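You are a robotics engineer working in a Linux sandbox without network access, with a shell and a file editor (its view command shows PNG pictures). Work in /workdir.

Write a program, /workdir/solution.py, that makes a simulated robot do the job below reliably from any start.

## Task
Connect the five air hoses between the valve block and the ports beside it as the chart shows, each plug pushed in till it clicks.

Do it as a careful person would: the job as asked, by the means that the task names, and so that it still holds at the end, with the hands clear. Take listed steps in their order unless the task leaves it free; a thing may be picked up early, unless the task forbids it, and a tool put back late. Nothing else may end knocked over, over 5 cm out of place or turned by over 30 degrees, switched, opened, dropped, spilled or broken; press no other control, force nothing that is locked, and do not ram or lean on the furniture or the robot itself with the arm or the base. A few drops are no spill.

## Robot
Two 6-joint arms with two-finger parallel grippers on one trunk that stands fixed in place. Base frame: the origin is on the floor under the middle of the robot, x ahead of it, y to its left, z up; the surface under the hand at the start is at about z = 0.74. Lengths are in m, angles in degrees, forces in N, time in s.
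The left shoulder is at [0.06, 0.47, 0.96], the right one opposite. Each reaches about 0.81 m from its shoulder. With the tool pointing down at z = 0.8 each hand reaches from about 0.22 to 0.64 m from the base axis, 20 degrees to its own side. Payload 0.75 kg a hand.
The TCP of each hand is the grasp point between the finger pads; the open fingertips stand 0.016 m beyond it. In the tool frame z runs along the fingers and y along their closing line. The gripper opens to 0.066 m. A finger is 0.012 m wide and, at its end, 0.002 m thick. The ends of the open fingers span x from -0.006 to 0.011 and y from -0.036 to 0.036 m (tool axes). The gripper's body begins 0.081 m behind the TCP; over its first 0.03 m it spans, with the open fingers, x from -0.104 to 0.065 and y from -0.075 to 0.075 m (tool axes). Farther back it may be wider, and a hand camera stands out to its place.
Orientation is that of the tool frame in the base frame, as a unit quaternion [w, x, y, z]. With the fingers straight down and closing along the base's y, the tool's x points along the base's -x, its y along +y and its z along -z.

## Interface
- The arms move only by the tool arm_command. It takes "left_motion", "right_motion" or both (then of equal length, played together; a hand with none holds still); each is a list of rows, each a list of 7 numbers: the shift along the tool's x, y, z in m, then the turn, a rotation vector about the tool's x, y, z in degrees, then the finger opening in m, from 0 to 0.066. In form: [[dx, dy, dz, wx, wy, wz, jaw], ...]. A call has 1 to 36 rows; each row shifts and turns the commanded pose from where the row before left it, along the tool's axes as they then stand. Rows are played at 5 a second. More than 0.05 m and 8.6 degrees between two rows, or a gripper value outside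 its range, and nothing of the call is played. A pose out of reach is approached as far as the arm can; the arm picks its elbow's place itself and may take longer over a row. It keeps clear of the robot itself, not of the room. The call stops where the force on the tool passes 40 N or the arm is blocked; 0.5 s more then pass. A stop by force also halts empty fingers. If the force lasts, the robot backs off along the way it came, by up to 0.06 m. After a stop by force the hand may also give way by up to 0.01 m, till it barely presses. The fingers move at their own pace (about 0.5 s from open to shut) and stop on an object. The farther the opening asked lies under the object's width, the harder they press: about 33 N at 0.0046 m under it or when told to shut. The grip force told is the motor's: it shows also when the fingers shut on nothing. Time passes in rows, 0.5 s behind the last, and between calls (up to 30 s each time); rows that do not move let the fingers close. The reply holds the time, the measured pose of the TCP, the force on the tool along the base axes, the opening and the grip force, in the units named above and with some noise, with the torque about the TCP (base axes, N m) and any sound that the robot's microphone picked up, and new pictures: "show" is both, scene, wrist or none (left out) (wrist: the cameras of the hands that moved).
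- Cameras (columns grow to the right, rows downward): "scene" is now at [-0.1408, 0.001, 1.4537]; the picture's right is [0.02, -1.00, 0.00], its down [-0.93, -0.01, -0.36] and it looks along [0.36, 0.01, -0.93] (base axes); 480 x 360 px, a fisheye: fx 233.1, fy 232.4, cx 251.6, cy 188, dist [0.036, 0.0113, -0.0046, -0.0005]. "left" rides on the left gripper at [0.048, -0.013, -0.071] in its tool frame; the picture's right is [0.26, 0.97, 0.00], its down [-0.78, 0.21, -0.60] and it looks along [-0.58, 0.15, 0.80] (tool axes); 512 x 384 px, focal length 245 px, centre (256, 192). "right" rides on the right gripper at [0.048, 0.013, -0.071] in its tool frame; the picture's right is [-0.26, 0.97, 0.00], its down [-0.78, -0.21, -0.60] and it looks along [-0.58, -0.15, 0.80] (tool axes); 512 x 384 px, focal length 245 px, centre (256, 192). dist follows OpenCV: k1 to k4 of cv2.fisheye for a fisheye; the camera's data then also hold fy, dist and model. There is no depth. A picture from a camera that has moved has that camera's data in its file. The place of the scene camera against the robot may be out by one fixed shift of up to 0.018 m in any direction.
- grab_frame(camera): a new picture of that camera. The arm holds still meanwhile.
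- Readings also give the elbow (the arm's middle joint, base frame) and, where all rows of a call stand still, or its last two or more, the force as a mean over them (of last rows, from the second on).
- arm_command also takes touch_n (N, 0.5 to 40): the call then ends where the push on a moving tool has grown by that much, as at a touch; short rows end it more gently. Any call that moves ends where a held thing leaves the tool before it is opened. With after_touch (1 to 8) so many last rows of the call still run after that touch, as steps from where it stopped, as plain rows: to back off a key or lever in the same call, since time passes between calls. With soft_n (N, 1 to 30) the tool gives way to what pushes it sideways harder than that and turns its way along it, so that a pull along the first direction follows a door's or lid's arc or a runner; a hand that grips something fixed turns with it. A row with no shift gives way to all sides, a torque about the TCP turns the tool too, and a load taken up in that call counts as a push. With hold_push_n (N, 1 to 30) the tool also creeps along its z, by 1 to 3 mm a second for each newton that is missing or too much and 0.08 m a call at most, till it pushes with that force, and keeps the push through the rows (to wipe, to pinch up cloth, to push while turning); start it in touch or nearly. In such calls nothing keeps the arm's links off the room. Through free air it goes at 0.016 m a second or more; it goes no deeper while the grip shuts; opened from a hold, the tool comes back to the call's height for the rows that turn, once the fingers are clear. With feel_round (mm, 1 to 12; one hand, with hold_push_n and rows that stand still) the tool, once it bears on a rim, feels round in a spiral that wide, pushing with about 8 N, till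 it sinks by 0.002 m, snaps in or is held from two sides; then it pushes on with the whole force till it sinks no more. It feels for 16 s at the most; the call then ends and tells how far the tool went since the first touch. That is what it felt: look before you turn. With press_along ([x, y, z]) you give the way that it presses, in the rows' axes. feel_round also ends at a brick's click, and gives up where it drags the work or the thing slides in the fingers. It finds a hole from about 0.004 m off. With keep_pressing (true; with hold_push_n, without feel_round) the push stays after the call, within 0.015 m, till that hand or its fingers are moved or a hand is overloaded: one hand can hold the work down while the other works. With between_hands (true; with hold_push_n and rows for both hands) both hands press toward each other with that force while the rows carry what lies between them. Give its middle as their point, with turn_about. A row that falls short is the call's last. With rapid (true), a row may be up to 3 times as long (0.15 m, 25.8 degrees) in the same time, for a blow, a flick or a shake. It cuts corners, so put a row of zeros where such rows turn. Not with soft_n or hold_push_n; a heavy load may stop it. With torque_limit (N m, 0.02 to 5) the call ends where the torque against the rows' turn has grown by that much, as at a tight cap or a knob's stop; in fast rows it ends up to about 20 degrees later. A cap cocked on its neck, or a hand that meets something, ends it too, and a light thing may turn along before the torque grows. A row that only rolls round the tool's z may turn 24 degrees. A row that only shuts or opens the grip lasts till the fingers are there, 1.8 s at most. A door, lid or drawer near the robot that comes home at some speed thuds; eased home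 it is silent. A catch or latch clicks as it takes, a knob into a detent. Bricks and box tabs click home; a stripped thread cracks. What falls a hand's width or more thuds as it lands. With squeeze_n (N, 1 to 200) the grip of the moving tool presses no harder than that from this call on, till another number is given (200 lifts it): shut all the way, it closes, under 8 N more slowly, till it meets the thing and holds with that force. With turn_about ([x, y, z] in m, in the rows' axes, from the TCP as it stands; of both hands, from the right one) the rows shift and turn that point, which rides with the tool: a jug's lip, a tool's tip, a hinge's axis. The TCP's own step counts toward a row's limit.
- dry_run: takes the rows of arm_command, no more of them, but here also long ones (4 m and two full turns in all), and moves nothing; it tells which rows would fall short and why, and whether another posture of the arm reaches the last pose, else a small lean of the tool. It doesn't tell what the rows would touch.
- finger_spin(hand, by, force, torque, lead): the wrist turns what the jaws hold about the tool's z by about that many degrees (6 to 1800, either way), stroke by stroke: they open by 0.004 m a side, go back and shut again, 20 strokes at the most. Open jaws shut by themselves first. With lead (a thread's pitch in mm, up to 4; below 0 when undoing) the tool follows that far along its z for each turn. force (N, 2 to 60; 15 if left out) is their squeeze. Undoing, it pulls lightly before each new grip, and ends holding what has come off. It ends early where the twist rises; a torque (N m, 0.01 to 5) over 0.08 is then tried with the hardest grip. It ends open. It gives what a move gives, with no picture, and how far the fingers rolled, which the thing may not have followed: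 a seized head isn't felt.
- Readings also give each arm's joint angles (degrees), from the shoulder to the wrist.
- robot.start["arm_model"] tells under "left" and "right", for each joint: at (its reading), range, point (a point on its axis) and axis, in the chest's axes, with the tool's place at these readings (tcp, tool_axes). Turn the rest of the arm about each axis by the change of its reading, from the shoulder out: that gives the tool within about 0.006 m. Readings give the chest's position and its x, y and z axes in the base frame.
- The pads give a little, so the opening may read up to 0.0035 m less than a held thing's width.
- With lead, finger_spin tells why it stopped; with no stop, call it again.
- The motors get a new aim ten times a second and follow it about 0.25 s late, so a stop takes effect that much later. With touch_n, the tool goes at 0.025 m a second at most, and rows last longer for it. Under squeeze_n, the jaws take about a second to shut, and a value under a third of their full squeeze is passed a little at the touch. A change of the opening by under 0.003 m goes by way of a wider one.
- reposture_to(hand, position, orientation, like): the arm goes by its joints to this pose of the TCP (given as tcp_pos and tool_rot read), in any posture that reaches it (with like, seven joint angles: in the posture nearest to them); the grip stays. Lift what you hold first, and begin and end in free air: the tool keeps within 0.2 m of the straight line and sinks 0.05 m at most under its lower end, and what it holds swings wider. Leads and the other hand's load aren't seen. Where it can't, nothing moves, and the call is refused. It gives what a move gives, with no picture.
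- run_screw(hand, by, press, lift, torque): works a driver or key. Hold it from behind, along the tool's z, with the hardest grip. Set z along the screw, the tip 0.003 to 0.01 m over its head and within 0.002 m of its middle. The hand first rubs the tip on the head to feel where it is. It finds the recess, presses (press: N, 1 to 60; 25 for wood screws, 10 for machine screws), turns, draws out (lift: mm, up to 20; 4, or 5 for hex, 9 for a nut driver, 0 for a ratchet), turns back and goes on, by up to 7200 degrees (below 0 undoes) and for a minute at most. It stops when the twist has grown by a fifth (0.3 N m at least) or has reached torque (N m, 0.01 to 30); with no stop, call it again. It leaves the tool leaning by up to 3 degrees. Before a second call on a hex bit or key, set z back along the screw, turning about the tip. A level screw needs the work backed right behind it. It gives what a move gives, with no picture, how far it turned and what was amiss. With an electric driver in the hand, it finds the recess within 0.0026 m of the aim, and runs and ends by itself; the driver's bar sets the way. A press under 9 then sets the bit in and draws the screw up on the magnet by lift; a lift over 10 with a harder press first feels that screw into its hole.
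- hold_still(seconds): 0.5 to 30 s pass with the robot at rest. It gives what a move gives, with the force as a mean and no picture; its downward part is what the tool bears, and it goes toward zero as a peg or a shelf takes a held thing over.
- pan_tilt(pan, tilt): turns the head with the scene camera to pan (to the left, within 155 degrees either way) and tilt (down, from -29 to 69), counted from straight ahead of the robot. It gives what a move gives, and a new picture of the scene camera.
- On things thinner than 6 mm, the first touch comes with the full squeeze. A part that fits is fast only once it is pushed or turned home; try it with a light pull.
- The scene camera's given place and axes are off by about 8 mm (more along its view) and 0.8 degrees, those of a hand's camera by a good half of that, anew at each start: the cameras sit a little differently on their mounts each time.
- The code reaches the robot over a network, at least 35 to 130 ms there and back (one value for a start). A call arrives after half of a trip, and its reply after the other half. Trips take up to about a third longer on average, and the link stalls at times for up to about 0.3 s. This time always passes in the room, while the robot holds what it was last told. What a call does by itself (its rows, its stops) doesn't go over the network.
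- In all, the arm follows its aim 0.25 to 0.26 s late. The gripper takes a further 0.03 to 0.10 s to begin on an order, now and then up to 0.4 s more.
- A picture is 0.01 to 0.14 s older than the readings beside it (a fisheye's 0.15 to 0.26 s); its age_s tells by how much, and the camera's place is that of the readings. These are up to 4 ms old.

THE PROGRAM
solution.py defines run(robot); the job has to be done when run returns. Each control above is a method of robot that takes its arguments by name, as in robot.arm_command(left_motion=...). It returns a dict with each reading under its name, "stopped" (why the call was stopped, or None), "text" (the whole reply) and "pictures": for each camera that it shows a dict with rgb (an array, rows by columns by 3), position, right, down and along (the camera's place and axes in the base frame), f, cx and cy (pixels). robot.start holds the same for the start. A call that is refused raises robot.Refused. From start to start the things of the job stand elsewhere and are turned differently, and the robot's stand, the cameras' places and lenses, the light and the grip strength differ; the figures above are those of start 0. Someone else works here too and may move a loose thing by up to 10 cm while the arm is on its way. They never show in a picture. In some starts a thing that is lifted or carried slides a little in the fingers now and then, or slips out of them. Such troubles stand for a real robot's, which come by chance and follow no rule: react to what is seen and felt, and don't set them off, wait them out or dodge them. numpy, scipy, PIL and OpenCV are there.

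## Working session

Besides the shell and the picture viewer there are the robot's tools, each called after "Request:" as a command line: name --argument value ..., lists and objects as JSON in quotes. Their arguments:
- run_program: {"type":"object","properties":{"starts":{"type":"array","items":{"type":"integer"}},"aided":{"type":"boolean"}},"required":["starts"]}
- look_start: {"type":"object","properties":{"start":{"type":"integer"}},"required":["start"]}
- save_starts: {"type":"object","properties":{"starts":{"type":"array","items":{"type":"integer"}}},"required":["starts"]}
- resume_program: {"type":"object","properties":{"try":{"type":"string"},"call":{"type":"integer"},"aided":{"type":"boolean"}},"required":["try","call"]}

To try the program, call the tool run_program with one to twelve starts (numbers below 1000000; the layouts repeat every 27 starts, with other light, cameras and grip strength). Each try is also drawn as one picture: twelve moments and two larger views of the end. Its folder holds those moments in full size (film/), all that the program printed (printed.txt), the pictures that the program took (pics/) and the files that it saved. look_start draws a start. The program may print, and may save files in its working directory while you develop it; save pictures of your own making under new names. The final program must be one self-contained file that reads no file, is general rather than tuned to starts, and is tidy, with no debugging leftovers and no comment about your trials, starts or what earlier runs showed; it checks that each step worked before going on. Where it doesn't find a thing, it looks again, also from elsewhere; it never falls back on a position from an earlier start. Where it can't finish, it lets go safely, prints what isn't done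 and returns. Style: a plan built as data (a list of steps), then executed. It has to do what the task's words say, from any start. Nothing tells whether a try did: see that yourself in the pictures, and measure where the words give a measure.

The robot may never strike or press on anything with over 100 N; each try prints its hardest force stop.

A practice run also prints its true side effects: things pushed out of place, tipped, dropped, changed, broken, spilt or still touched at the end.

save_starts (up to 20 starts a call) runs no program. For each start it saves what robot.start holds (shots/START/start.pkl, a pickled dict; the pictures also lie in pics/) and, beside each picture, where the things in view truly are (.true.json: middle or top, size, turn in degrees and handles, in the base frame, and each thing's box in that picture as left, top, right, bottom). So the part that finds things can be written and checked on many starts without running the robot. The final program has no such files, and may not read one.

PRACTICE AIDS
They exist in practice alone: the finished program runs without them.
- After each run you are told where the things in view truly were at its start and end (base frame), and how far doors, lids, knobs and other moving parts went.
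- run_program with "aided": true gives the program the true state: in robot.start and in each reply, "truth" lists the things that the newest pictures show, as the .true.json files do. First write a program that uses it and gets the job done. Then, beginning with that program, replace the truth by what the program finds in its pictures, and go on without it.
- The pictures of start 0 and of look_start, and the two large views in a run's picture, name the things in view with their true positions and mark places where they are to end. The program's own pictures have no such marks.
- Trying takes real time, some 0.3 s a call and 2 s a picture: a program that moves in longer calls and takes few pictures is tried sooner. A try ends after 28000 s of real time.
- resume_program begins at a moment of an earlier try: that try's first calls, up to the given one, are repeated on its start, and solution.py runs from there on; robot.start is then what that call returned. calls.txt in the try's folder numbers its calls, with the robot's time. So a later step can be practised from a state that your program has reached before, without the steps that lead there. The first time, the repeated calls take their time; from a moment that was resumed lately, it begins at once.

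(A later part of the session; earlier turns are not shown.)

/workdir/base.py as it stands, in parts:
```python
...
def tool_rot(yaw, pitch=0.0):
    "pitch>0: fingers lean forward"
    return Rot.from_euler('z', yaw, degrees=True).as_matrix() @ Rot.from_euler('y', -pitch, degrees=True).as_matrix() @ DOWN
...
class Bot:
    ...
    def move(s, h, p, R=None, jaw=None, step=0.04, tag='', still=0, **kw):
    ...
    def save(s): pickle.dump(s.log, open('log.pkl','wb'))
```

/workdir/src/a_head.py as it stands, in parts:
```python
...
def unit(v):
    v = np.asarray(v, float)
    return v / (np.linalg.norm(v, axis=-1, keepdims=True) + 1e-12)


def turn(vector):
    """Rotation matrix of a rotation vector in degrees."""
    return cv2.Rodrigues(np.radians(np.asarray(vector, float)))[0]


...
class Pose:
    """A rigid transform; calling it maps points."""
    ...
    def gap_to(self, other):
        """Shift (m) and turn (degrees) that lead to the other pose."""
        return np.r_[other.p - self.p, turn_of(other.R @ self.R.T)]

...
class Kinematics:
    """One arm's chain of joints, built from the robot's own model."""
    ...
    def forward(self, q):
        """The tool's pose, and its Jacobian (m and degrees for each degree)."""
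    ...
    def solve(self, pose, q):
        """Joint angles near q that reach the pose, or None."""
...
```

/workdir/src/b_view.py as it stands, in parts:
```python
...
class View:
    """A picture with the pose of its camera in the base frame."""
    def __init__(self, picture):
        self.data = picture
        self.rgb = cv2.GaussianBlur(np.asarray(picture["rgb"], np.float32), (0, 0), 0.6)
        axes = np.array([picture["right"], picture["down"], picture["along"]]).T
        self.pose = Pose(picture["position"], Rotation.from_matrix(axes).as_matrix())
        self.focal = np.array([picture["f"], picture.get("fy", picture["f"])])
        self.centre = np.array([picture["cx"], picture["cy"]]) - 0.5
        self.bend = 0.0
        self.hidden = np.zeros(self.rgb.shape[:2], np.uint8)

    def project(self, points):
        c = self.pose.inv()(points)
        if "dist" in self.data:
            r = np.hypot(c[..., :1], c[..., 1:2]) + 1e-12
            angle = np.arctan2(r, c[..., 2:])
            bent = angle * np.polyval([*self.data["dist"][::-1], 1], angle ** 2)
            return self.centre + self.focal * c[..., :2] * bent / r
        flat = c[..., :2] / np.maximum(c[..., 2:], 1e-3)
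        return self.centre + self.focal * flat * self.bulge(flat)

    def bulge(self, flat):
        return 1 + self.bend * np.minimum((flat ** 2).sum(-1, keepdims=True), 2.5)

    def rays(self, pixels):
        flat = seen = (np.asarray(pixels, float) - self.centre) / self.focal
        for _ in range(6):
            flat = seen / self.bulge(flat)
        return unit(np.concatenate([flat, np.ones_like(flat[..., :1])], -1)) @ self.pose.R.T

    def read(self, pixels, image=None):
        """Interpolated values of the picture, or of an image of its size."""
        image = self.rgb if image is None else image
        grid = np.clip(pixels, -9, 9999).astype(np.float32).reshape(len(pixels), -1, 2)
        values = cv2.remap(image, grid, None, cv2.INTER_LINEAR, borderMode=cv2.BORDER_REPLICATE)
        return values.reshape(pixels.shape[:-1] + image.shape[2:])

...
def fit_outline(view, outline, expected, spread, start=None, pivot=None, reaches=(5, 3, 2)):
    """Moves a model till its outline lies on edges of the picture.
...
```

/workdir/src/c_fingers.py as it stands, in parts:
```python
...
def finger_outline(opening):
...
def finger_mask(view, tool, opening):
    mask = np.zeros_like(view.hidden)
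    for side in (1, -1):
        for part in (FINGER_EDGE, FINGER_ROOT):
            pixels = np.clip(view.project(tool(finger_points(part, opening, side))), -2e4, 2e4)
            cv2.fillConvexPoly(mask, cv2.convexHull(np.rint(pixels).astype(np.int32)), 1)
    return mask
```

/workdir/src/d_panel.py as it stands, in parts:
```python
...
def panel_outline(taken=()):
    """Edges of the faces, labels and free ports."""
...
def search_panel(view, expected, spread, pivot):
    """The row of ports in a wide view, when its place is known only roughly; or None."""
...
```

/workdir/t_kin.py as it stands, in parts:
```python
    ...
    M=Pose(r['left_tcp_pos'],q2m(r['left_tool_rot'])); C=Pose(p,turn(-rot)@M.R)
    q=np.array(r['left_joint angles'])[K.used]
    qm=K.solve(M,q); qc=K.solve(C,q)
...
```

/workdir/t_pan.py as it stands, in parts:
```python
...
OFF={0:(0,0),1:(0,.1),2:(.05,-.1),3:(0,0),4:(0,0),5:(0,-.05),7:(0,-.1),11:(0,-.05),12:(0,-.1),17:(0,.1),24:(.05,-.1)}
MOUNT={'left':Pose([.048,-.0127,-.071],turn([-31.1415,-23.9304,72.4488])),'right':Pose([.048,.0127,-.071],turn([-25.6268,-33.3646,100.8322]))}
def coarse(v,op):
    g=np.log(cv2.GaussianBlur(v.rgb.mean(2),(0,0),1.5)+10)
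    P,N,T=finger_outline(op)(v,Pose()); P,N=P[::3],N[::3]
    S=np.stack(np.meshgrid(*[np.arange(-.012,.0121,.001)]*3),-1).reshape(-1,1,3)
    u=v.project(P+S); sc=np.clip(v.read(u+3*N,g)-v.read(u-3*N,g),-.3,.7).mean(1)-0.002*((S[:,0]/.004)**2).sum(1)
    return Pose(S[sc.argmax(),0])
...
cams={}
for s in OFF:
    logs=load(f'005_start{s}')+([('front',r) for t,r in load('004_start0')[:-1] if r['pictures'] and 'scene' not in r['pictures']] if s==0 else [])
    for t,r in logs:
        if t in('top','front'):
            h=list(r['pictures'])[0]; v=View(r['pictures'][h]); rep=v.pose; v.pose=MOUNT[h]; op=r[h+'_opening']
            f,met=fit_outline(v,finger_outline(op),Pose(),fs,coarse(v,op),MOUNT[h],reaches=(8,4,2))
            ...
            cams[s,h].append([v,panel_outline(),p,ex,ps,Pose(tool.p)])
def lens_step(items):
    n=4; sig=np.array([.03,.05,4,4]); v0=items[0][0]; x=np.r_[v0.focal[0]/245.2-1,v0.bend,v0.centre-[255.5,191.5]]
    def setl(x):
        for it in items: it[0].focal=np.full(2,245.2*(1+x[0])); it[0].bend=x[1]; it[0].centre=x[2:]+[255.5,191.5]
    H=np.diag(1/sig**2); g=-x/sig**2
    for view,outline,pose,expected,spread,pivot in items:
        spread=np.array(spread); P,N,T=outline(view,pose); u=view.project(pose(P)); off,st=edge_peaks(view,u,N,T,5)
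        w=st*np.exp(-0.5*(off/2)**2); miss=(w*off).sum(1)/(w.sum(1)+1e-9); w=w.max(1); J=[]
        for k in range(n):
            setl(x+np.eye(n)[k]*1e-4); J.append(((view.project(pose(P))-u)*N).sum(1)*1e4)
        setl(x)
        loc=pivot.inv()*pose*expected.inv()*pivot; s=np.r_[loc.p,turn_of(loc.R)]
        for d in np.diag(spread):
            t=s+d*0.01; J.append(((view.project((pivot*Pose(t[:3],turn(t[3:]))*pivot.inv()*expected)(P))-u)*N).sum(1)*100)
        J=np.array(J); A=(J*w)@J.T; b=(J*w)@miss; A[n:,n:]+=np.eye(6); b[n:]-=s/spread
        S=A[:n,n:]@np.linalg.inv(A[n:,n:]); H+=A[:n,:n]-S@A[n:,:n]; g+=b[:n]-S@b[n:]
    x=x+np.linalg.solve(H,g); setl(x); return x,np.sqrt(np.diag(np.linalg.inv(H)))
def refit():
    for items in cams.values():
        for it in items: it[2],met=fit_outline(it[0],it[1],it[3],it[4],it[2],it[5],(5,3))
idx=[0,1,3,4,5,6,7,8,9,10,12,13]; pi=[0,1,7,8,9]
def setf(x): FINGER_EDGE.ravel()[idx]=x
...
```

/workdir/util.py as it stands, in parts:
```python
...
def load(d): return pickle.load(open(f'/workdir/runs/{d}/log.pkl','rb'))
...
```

View /workdir/v/a.png

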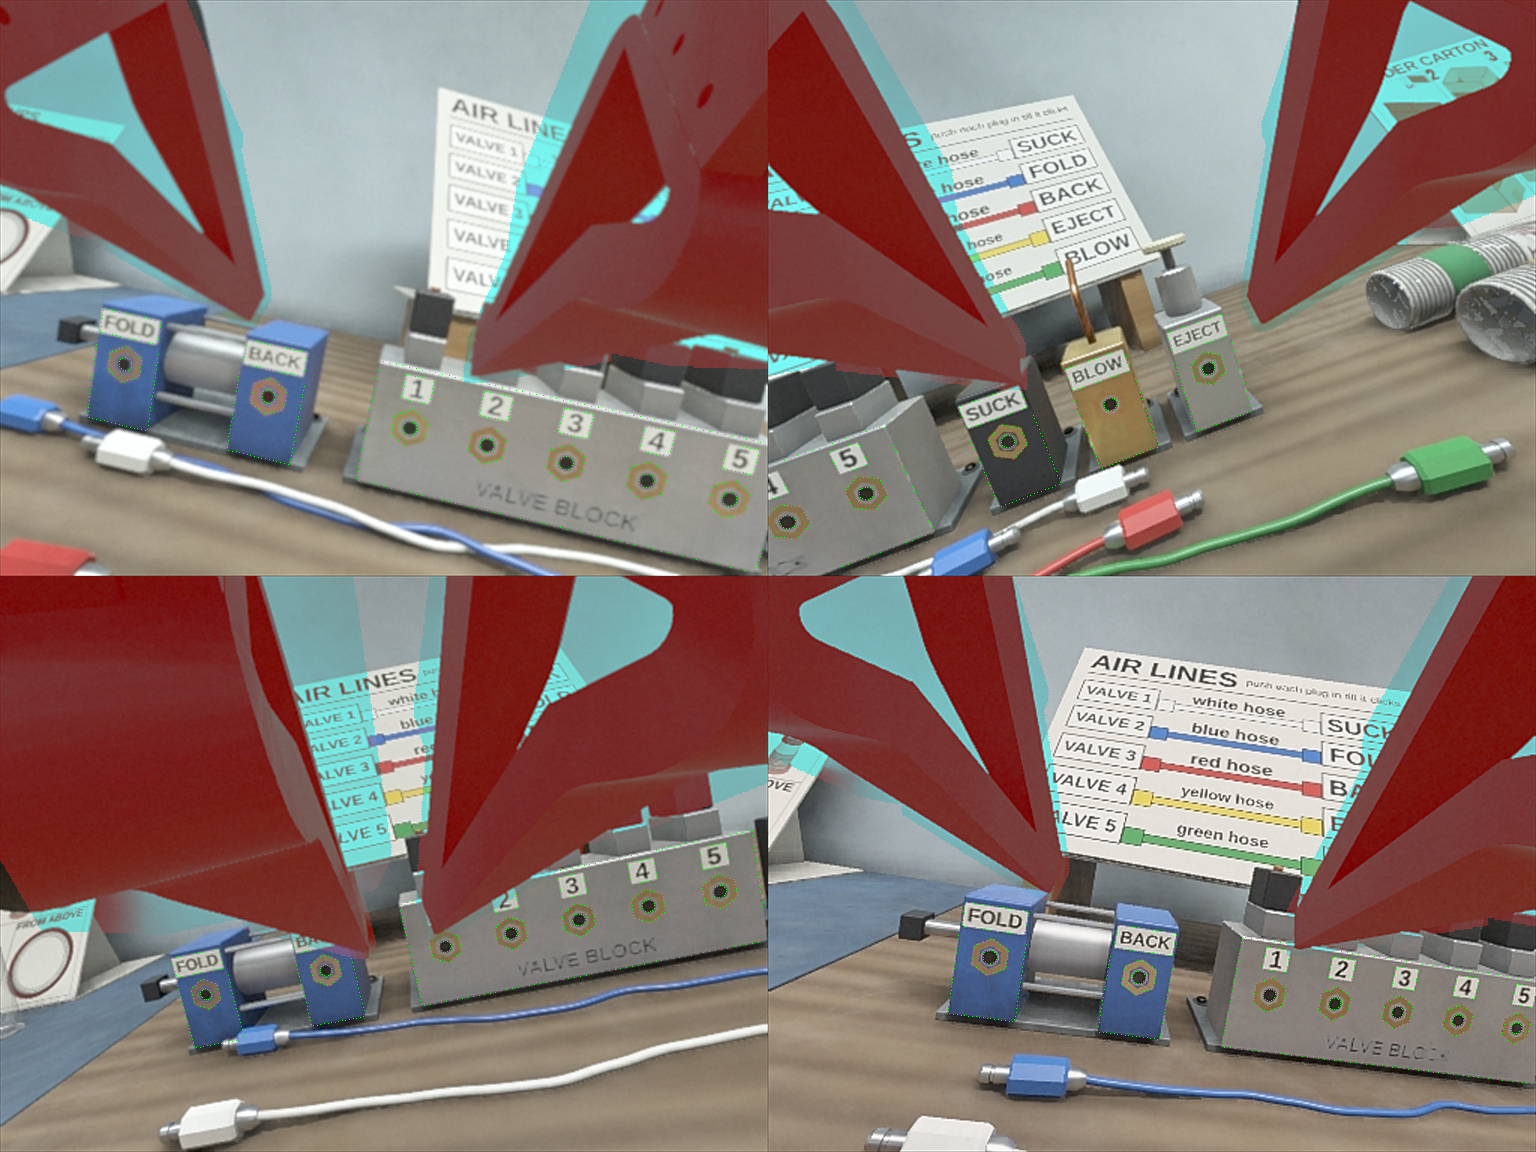

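```bash
cd /workdir; python3 - <<'E'
import re
s=open('src/b_view.py').read()
s=s.replace("""        self.bend = 0.0
""","")
s=s.replace("""        flat = c[..., :2] / np.maximum(c[..., 2:], 1e-3)
        return self.centre + self.focal * flat * self.bulge(flat)

    def bulge(self, flat):
        return 1 + self.bend * np.minimum((flat ** 2).sum(-1, keepdims=True), 2.5)
""","""        return self.centre + self.focal * c[..., :2] / np.maximum(c[..., 2:], 1e-3)
""")
s=s.replace("""        flat = seen = (np.asarray(pixels, float) - self.centre) / self.focal
        for _ in range(6):
            flat = seen / self.bulge(flat)
""","""        flat = (np.asarray(pixels, float) - self.centre) / self.focal
""")
open('src/b_view.py','w').write(s)
s=open('src/d_panel.py').read()
s=re.sub(r"PORT_Y = .*","PORT_Y = np.array([0.2716, 0.179, 0.092, 0.046, 0.0, -0.046, -0.092, -0.1789, -0.2455, -0.3123])",s)
s=re.sub(r"DIM = .*","DIM = np.array([0.00422, 0.01185, 0.0167, 0.0316, 0.00833, 0.01876, 0.036, -0.03915, 0.02023, 0.1171, 0.02006])",s)
open('src/d_panel.py','w').write(s)
s=open('src/c_fingers.py').read()
s=re.sub(r"FINGER_ROOT = .*?\)\]\)\n","""FINGER_ROOT = np.array([[x, y, z] for x, inner, outer, z in (
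    (-0.0194, 0.0047, 0.022, -0.03), (0.0142, 0.0037, 0.018, -0.02), (0.0235, 0.006, 0.027, -0.043),
    (0.0235, 0.007, 0.03, -0.055), (-0.026, 0.008, 0.03, -0.06)) for y in (inner, outer)])
""",s,count=1,flags=re.S)
open('src/c_fingers.py','w').write(s)
E
cat src/a_head.py base.py > solution.py; cat >> solution.py <<'E'
def run(robot):
    b=Bot(robot)
    import io,contextlib
    rng=np.random.default_rng(0)
    try:
      with contextlib.redirect_stdout(open('out.txt','w')):
        b.move('left',[0.25,0.45,1.0],tool_rot(0))
        b.move('right',[0.25,-0.45,1.0],tool_rot(0))
        for h,s in (('left',1),('right',-1)):
            K=Kinematics(robot.start['arm_model'][h],Pose([0,0,0.96]))
            n=0
            while n<18:
                yaw=rng.uniform(-55,55); pitch=rng.uniform(0,35); roll=rng.uniform(-20,20)
                R=turn([0,0,yaw])@turn([roll,0,0])@tool_rot(0,pitch)
                tgt=np.array([0.52,s*rng.uniform(0,0.2),0.78])
                cam=tgt-R@unit([-0.36,0,0.93])*rng.uniform(0.17,0.3)
                p=cam-R@[.048,0,-.071]
                q=K.solve(Pose(p,R),K.home)
                if q is None or q[2]<25 or q[4]<15 or p[0]>0.46 or p[2]<0.8: continue
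                n+=1
                r=b.move(h,p,R,show='wrist',tag='cal'); r['cmd']=b.cmd[h]
            b.move(h,[0.25,0.45*s,1.0],tool_rot(0))
      print(robot.dry_run(left_motion=[[0,0,0,0,0,0,0.066]]))
      print(robot.dry_run(left_motion=[[-0.6,0,0,0,0,0,0.066]])['text'])
    finally: b.save()
E
sed -i "s/print(robot.dry_run(left_motion=\[\[0,0,0,0,0,0,0.066\]\]))/print(robot.dry_run(left_motion=[[0,0,0,0,0,0,0.066]])['text'])/" solution.py
```

```text
(no output)
```

Request:
run_program --starts '[1,4,5]' --aided true

```text
start 1: the program ran to its end; ended at 77 s after 42 calls; force stops 0; side effects: none; picture: runs/007_start1/film.png
truly, at the start (base frame, m): blue air hose middle [0.481, 0.16, 0.744]; blue hose plug middle [0.498, 0.391, 0.748], turned 178.0 degrees; blue hose plug middle [0.475, -0.071, 0.748], turned -170.0 degrees; white air hose middle [0.488, 0.087, 0.744]; white hose plug middle [0.487, 0.319, 0.748], turned 180.0 degrees; white hose plug middle [0.487, -0.145, 0.748], turned 179.0 degrees; red air hose middle [0.433, 0.063, 0.743]; red hose plug middle [0.414, 0.295, 0.748], turned -175.0 degrees; red hose plug middle [0.452, -0.169, 0.748], turned -175.0 degrees; green air hose middle [0.441, -0.063, 0.743]; green hose plug middle [0.43, 0.167, 0.752], turned -167.0 degrees; green hose plug middle [0.419, -0.295, 0.748], turned 173.0 degrees; yellow air hose middle [0.291, 0.174, 0.743]; yellow hose plug middle [0.291, 0.407, 0.748], turned 180.0 degrees; yellow hose plug middle [0.29, -0.059, 0.748], turned 180.0 degrees
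truly, at the end (base frame, m): blue air hose middle [0.481, 0.16, 0.744]; blue hose plug middle [0.498, 0.391, 0.748], turned 178.0 degrees; blue hose plug middle [0.475, -0.071, 0.748], turned -170.0 degrees; white air hose middle [0.488, 0.087, 0.744]; white hose plug middle [0.487, 0.319, 0.748], turned 180.0 degrees; white hose plug middle [0.487, -0.145, 0.748], turned 179.0 degrees; red air hose middle [0.433, 0.063, 0.743]; red hose plug middle [0.414, 0.295, 0.748], turned -175.0 degrees; red hose plug middle [0.452, -0.169, 0.748], turned -175.0 degrees; green air hose middle [0.441, -0.063, 0.743]; green hose plug middle [0.43, 0.167, 0.752], turned -167.0 degrees; green hose plug middle [0.419, -0.295, 0.748], turned 173.0 degrees; yellow air hose middle [0.291, 0.174, 0.743]; yellow hose plug middle [0.291, 0.407, 0.748], turned 180.0 degrees; yellow hose plug middle [0.29, -0.059, 0.748], turned 180.0 degrees; red-banded pack middle [0.307, -0.474, 0.765], turned 0.0 degrees
every row is in reach
left hand would fall short: row 1 (row 1: the arm is stretched; short by 0.235 m and 0.0 degrees; no clear posture reaches the last pose from here)

start 4: the program ran to its end; ended at 79 s after 42 calls; force stops 0; side effects: none; picture: runs/007_start4/film.png
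truly, at the start (base frame, m): blue air hose middle [0.469, 0.085, 0.743]; blue hose plug middle [0.473, 0.318, 0.748], turned 179.0 degrees; blue hose plug middle [0.465, -0.148, 0.748], turned 179.0 degrees; white air hose middle [0.433, -0.165, 0.743]; white hose plug middle [0.455, 0.067, 0.748], turned 178.0 degrees; white hose plug middle [0.401, -0.396, 0.748], turned 172.0 degrees; red air hose middle [0.431, 0.0, 0.744]; red hose plug middle [0.423, 0.233, 0.748], turned -179.0 degrees; red hose plug middle [0.466, -0.228, 0.748], turned -159.0 degrees; green air hose middle [0.354, 0.042, 0.743]; green hose plug middle [0.326, 0.274, 0.748], turned -173.0 degrees; green hose plug middle [0.383, -0.189, 0.748], turned -173.0 degrees; yellow air hose middle [0.278, 0.062, 0.743]; yellow hose plug middle [0.281, 0.295, 0.748], turned 179.0 degrees; yellow hose plug middle [0.276, -0.171, 0.748], turned 179.0 degrees
truly, at the end (base frame, m): blue air hose middle [0.469, 0.085, 0.743]; blue hose plug middle [0.465, -0.148, 0.748], turned 179.0 degrees; white air hose middle [0.433, -0.165, 0.743]; white hose plug middle [0.455, 0.067, 0.748], turned 178.0 degrees; white hose plug middle [0.401, -0.396, 0.748], turned 172.0 degrees; red air hose middle [0.431, 0.0, 0.744]; red hose plug middle [0.423, 0.233, 0.748], turned -179.0 degrees; red hose plug middle [0.466, -0.228, 0.748], turned -159.0 degrees; green air hose middle [0.354, 0.042, 0.743]; green hose plug middle [0.326, 0.274, 0.748], turned -173.0 degrees; green hose plug middle [0.383, -0.189, 0.748], turned -173.0 degrees; yellow air hose middle [0.278, 0.062, 0.743]; yellow hose plug middle [0.281, 0.295, 0.748], turned 179.0 degrees; yellow hose plug middle [0.276, -0.171, 0.748], turned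 179.0 degrees; red-banded pack middle [0.307, -0.574, 0.765], turned 0.0 degrees; blue-banded pack middle [0.392, -0.574, 0.765], turned 0.0 degrees
every row is in reach
left hand would fall short: row 1 (row 1: the arm is stretched; short by 0.234 m and 0.0 degrees; no clear posture reaches the last pose from here)

start 5: the program ran to its end; ended at 77 s after 42 calls; force stops 0; side effects: none; picture: runs/007_start5/film.png
truly, at the start (base frame, m): blue air hose middle [0.467, -0.029, 0.744]; blue hose plug middle [0.476, 0.201, 0.748], turned 170.0 degrees; blue hose plug middle [0.441, -0.254, 0.748], turned 158.0 degrees; white air hose middle [0.422, -0.184, 0.743]; white hose plug middle [0.498, 0.035, 0.748], turned 162.0 degrees; white hose plug middle [0.359, -0.408, 0.748], turned 163.0 degrees; red air hose middle [0.389, 0.017, 0.743]; red hose plug middle [0.394, 0.25, 0.748], turned 179.0 degrees; red hose plug middle [0.383, -0.216, 0.748], turned 179.0 degrees; green air hose middle [0.356, -0.079, 0.743]; green hose plug middle [0.34, 0.153, 0.748], turned -176.0 degrees; green hose plug middle [0.371, -0.312, 0.748], turned -176.0 degrees; yellow air hose middle [0.278, 0.019, 0.743]; yellow hose plug middle [0.279, 0.252, 0.748], turned 180.0 degrees; yellow hose plug middle [0.278, -0.214, 0.748], turned 180.0 degrees; air line chart middle [0.713, -0.051, 0.923], turned -100.0 degrees
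truly, at the end (base frame, m): blue air hose middle [0.467, -0.029, 0.744]; blue hose plug middle [0.476, 0.201, 0.748], turned 170.0 degrees; blue hose plug middle [0.441, -0.254, 0.748], turned 158.0 degrees; white air hose middle [0.422, -0.184, 0.743]; white hose plug middle [0.498, 0.035, 0.748], turned 162.0 degrees; white hose plug middle [0.359, -0.408, 0.748], turned 163.0 degrees; red air hose middle [0.389, 0.017, 0.743]; red hose plug middle [0.394, 0.25, 0.748], turned 179.0 degrees; red hose plug middle [0.383, -0.216, 0.748], turned 179.0 degrees; green air hose middle [0.356, -0.079, 0.743]; green hose plug middle [0.34, 0.153, 0.748], turned -176.0 degrees; green hose plug middle [0.371, -0.312, 0.748], turned -176.0 degrees; yellow air hose middle [0.278, 0.019, 0.743]; yellow hose plug middle [0.279, 0.252, 0.748], turned 180.0 degrees; yellow hose plug middle [0.278, -0.214, 0.748], turned 180.0 degrees; red-banded pack middle [0.307, -0.624, 0.765], turned 0.0 degrees
every row is in reach
left hand would fall short: row 1 (row 1: the arm is stretched; short by 0.235 m and 0.0 degrees; no clear posture reaches the last pose from here)
```

```bash
cd /workdir; cat > t_cal.py <<'E'
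src=open('t_pan.py').read()
exec(src[:src.index('for s in OFF:')])
exec(src[src.index('def lens_step'):src.index('idx=[0,1,3')].replace('v0.bend','0').replace('sig=np.array([.03,.05,4,4])','sig=np.array([.03,.05,.01,.01])'))
ps=[.02]*3+[5]*3
for s in (1,4,5):
    for t,r in load(f'007_start{s}'):
        if t=='cal':
            h=list(r['pictures'])[0]; v=View(r['pictures'][h]); rep=v.pose; v.pose=MOUNT[h]; op=r[h+'_opening']
            if len(cams.setdefault((s,h),[]))<6:
                f,met=fit_outline(v,finger_outline(op),Pose(),fs,coarse(v,op),MOUNT[h],reaches=(8,4,2))
                cams[s,h].append([v,finger_outline(op),f,Pose(),fs,MOUNT[h]])
            v=View(r['pictures'][h]); tool=rep*MOUNT[h].inv(); v.pose=tool*f.inv()*MOUNT[h]; v.tool=tool; v.r=r
            v.hidden=cv2.dilate(finger_mask(v,tool,op),np.ones((9,9)))
            ex=Pose([0.52+OFF[s][0],-0.02+OFF[s][1],0.78]); t0=time.time()
            p=search_panel(v,ex,ps,Pose(tool.p))
            if p is None: continue
            cams[s,h].append([v,panel_outline(),p,ex,ps,Pose(tool.p)])
for k in range(4):
    lens={c:lens_step(items) for c,items in cams.items()}; refit()
out={}
for c,items in cams.items():
    f=[it for it in items if it[4] is fs]; print(c,lens[c][0][0].round(4),lens[c][1][0].round(4),len(items)-len(f),[(x[2].p*1000).round(1) for x in f[:3]])
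    mount=f[1][2].inv()*MOUNT[c[1]]
    out[c]=[]
    for it in items:
        if it[4] is ps:
            T=it[3]*it[2].inv()*it[0].pose*mount.inv(); out[c].append((T.p,T.R,it[0].tool.p,it[0].tool.R,it[0].r[c[1]+'_joint angles'],it[0].r['cmd']))
pickle.dump(out,open('cal.pkl','wb'))
E
time python3 t_cal.py
cat > t_cal2.py <<'E'
exec(open('lib.py').read())
out=pickle.load(open('cal.pkl','rb'))
st=pickle.load(open('shots/0/start.pkl','rb'))
W=np.r_[1000,1000,1000,3,3,3.]
for c,obs in out.items():
    K=Kinematics(st['arm_model'][c[1]],Pose([0,0,0.96]))
    rows=[]
    for p,R,pr,Rr,q,cmd in obs:
        q=K.solve(Pose(pr,Rr),np.array(q)[K.used]); qc=K.solve(Pose(*cmd),q); T,J=K.forward(q)
        if qc is None: qc=q
        g=T.gap_to(Pose(p,R))
        wrist=T([0,0,-.2]); 
        Jc=J[:3]+np.radians(np.cross(J[3:].T,T.R@[0,0,-.12])).T
        tau=Jc[2]*57.3
        Rt=np.zeros((6,6)); Rt[:3,:3]=T.R*.001; Rt[3:,3:]=T.R
        rows.append((g,dict(joint=J,shift=np.eye(6)[:,:3]*.003,sag=J*tau*3,back=J*np.sign(qc-q)*.5,tool=Rt,gain=J*(q-[45,20,80,0,60,50])/60,wrot=np.eye(6)[:,3:])))
    print(c,'raw',np.std([r[0] for r in rows],0)*[1000,1000,1000,1,1,1])
    for names in(['joint'],['joint','shift'],['joint','shift','sag'],['joint','shift','back'],['joint','shift','tool'],['joint','shift','gain'],['joint','shift','sag','tool','back']):
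        A=np.array([np.hstack([r[1][n] for n in names])*W[:,None] for r in rows]); b=np.array([r[0]*W for r in rows]); w=np.ones(len(b))
        for k in range(10):
            Aw=(A*w[:,None,None]).reshape(-1,A.shape[2]); x=np.linalg.solve(Aw.T@Aw+np.eye(A.shape[2])*.1,Aw.T@(b*w[:,None]).ravel()); res=b-A@x; w=1/np.sqrt(1+(res**2).mean(1)/4)
        print('  ','+'.join(names).ljust(28),(np.median(np.abs(res),0)*1.48/W*[1000,1000,1000,1,1,1]).round(2),x.round(1) if len(names) in(2,5) else '')
E
python3 t_cal2.py
```

```text
(1, 'left') -0.0114 0.0031 14 [array([-4.1,  7.9,  6.9]), array([-2.4,  5.2,  1.5]), array([-2.4,  5.3,  1.4])]
(1, 'right') -0.0128 0.0035 14 [array([-2.2,  2.5,  1.3]), array([-2.2,  2.4,  1.3]), array([-2.2,  2.5,  1.3])]
(4, 'left') -0.026 0.0044 13 [array([ 2.3,  2.3, -5.9]), array([ 2.3,  2.4, -6. ]), array([ 2.3,  2.4, -6.1])]
(4, 'right') -0.01 0.003 18 [array([-3.2, -3.4,  4.3]), array([-3.2, -3.4,  4.4]), array([-1.1, -0.3, -2.4])]
(5, 'left') -0.011 0.0036 10 [array([-6.9, -1.1,  7. ]), array([-6.9, -1. ,  6.9]), array([-6.9, -1. ,  6.9])]
(5, 'right') 0.0174 0.0038 11 [array([-2. ,  1. , -2.9]), array([-2. ,  0.9, -2.9]), array([-1.9,  0.8, -3. ])]
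(1, 'left') raw [ 5.3198 21.415   4.2074  1.4314  0.7343  1.736 ]
   joint                        [3.84 2.58 0.83 0.73 1.34 0.59] 
   joint+shift                  [1.25 2.27 1.23 0.24 0.37 0.46] [-0.5  0.6  1.3  2.9  2.1  0.5  6.3  0.9  5.3]
   joint+shift+sag              [0.84 1.58 0.54 0.24 0.32 0.34] 
   joint+shift+back             [1.24 1.82 0.77 0.21 0.23 0.47] 
   joint+shift+tool             [0.64 1.   0.59 0.4  0.37 0.33] 
   joint+shift+gain             [1.15 1.36 0.69 0.26 0.31 0.24] 
   joint+shift+sag+tool+back    [0.75 0.73 0.53 0.28 0.27 0.39] [-0.6  0.5  1.4  2.6  2.5  0.2  6.7  1.7  3.5  0.   0.   0.8 -2.4 -1.4  0.   2.4 -2.  -3.1  0.   0.4 -0.2 -0.   0.  -0.1 -0.3 -0.3 -0.3]
(1, 'right') raw [3.7354 3.1965 3.5161 0.3145 0.6483 0.6093]
   joint                        [1.25 2.04 1.03 0.21 0.61 0.43] 
   joint+shift                  [1.11 1.47 0.49 0.23 0.48 0.42] [-1.3  0.2  0.1  5.1 -1.1  3.   2.  -3.   1.5]
   joint+shift+sag              [1.4  1.93 0.47 0.22 0.37 0.41] 
   joint+shift+back             [0.94 0.92 0.47 0.26 0.51 0.14] 
   joint+shift+tool             [1.18 1.75 0.37 0.26 0.36 0.27] 
   joint+shift+gain             [1.54 1.65 0.5  0.33 0.42 0.3 ] 
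   joint+shift+sag+tool+back    [0.63 1.27 0.53 0.26 0.43 0.22] [-1.2  1.  -1.3  4.6 -0.9  1.7  2.4 -3.6  1.4  0.   0.3 -1.1 -2.5 -0.3 -0.   1.1  0.9 -2.1 -0.3  0.1  1.7  0.  -0.1 -0.1 -0.2  0.3 -0.4]
(4, 'left') raw [ 3.7463 23.9034  2.5488  1.4549  1.3068  1.1955]
   joint                        [1.   1.47 0.52 0.26 0.45 0.32] 
   joint+shift                  [0.52 2.03 0.61 0.35 0.24 0.28] [ 1.3  0.6 -0.1 -3.7 -1.6  3.4  1.5 -0.2  0.8]
   joint+shift+sag              [0.43 1.83 0.21 0.37 0.23 0.29] 
   joint+shift+back             [0.54 1.75 0.51 0.26 0.1  0.39] 
   joint+shift+tool             [0.77 1.16 0.72 0.15 0.08 0.33] 
   joint+shift+gain             [0.49 1.69 0.2  0.36 0.24 0.19] 
   joint+shift+sag+tool+back    [0.29 0.9  0.43 0.1  0.16 0.35] [ 1.3 -0.2  1.6 -3.2 -1.8  1.8  0.6 -0.3  1.   0.  -0.5  2.1 -1.  -1.   0.  -0.5  1.   3.  -0.   0.5 -1.8 -0.  -0.1 -0.1  1.6 -0.2 -0.1]
(4, 'right') raw [ 1.6867 16.2503  2.4722  0.9869  0.1895  0.5683]
   joint                        [1.12 2.1  1.58 0.56 0.72 0.4 ] 
   joint+shift                  [0.6  1.36 0.84 0.22 0.2  0.3 ] [-0.1  0.7  0.   1.1  1.  -0.7  4.6 -1.   2. ]
   joint+shift+sag              [0.62 1.42 0.96 0.2  0.19 0.31] 
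   joint+shift+back             [0.96 0.82 0.89 0.19 0.24 0.23] 
   joint+shift+tool             [0.67 1.33 0.82 0.33 0.18 0.22] 
   joint+shift+gain             [0.75 1.1  0.94 0.23 0.19 0.24] 
   joint+shift+sag+tool+back    [0.63 1.14 0.65 0.23 0.18 0.21] [-0.2  1.  -0.5  0.7  1.2 -0.3  4.6 -1.3  1.4  0.   0.1 -0.1 -2.7 -0.9 -0.   1.4  0.3 -1.1 -0.1  0.3 -0.3  0.1 -0.2 -0.2 -0.   0.  -0.2]
(5, 'left') raw [1.4529 2.4941 2.7214 0.6209 1.3717 0.7118]
   joint                        [0.94 2.3  1.09 0.27 0.71 0.41] 
   joint+shift                  [1.55 2.87 0.7  0.22 0.72 0.54] [-0.5  0.1  0.6  2.1 -2.5 -4.  -0.1  1.5  2.3]
   joint+shift+sag              [1.34 1.95 0.78 0.34 0.56 0.39] 
   joint+shift+back             [1.03 3.02 0.94 0.39 0.39 0.41] 
   joint+shift+tool             [1.2  1.9  1.04 0.23 0.75 0.51] 
   joint+shift+gain             [1.02 1.73 1.11 0.31 0.3  0.32] 
   joint+shift+sag+tool+back    [1.08 0.72 1.15 0.17 0.42 0.4 ] [-0.6  0.3  0.9  1.8 -2.5 -2.   0.4  1.1  2.1  0.   0.1  0.6 -3.7 -3.5  0.   3.6  1.2 -1.1 -0.   0.1  2.  -0.4  0.  -0.1 -0.3 -0.2 -1. ]
(5, 'right') raw [ 2.8354 14.6217  4.4743  1.562   0.5204  1.0054]
   joint                        [2.76 3.81 0.4  0.64 0.59 0.33] 
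   joint+shift                  [0.93 3.68 0.81 0.15 0.22 0.26] [ 1.2  0.7  0.2 -5.1 -0.1 -2.5  2.   2.4  2.2]
   joint+shift+sag              [0.97 3.26 0.76 0.36 0.22 0.37] 
   joint+shift+back             [0.92 3.19 0.31 0.45 0.26 0.41] 
   joint+shift+tool             [0.87 2.71 1.19 0.51 0.34 0.29] 
   joint+shift+gain             [1.22 3.26 0.97 0.26 0.15 0.46] 
   joint+shift+sag+tool+back    [0.47 2.43 0.91 0.54 0.34 0.42] [ 1.4 -0.8 -1.8 -5.4  0.1 -1.2  3.2  2.2  0.9  0.  -0.6 -2.5 -2.2 -1.5 -0.   2.8  1.5 -0.1  0.1  0.4 -1.2 -0.  -0.1 -0.  -0.3 -0.2 -0.3]
real	0m55.475s
user	0m53.011s
sys	0m2.814s
```

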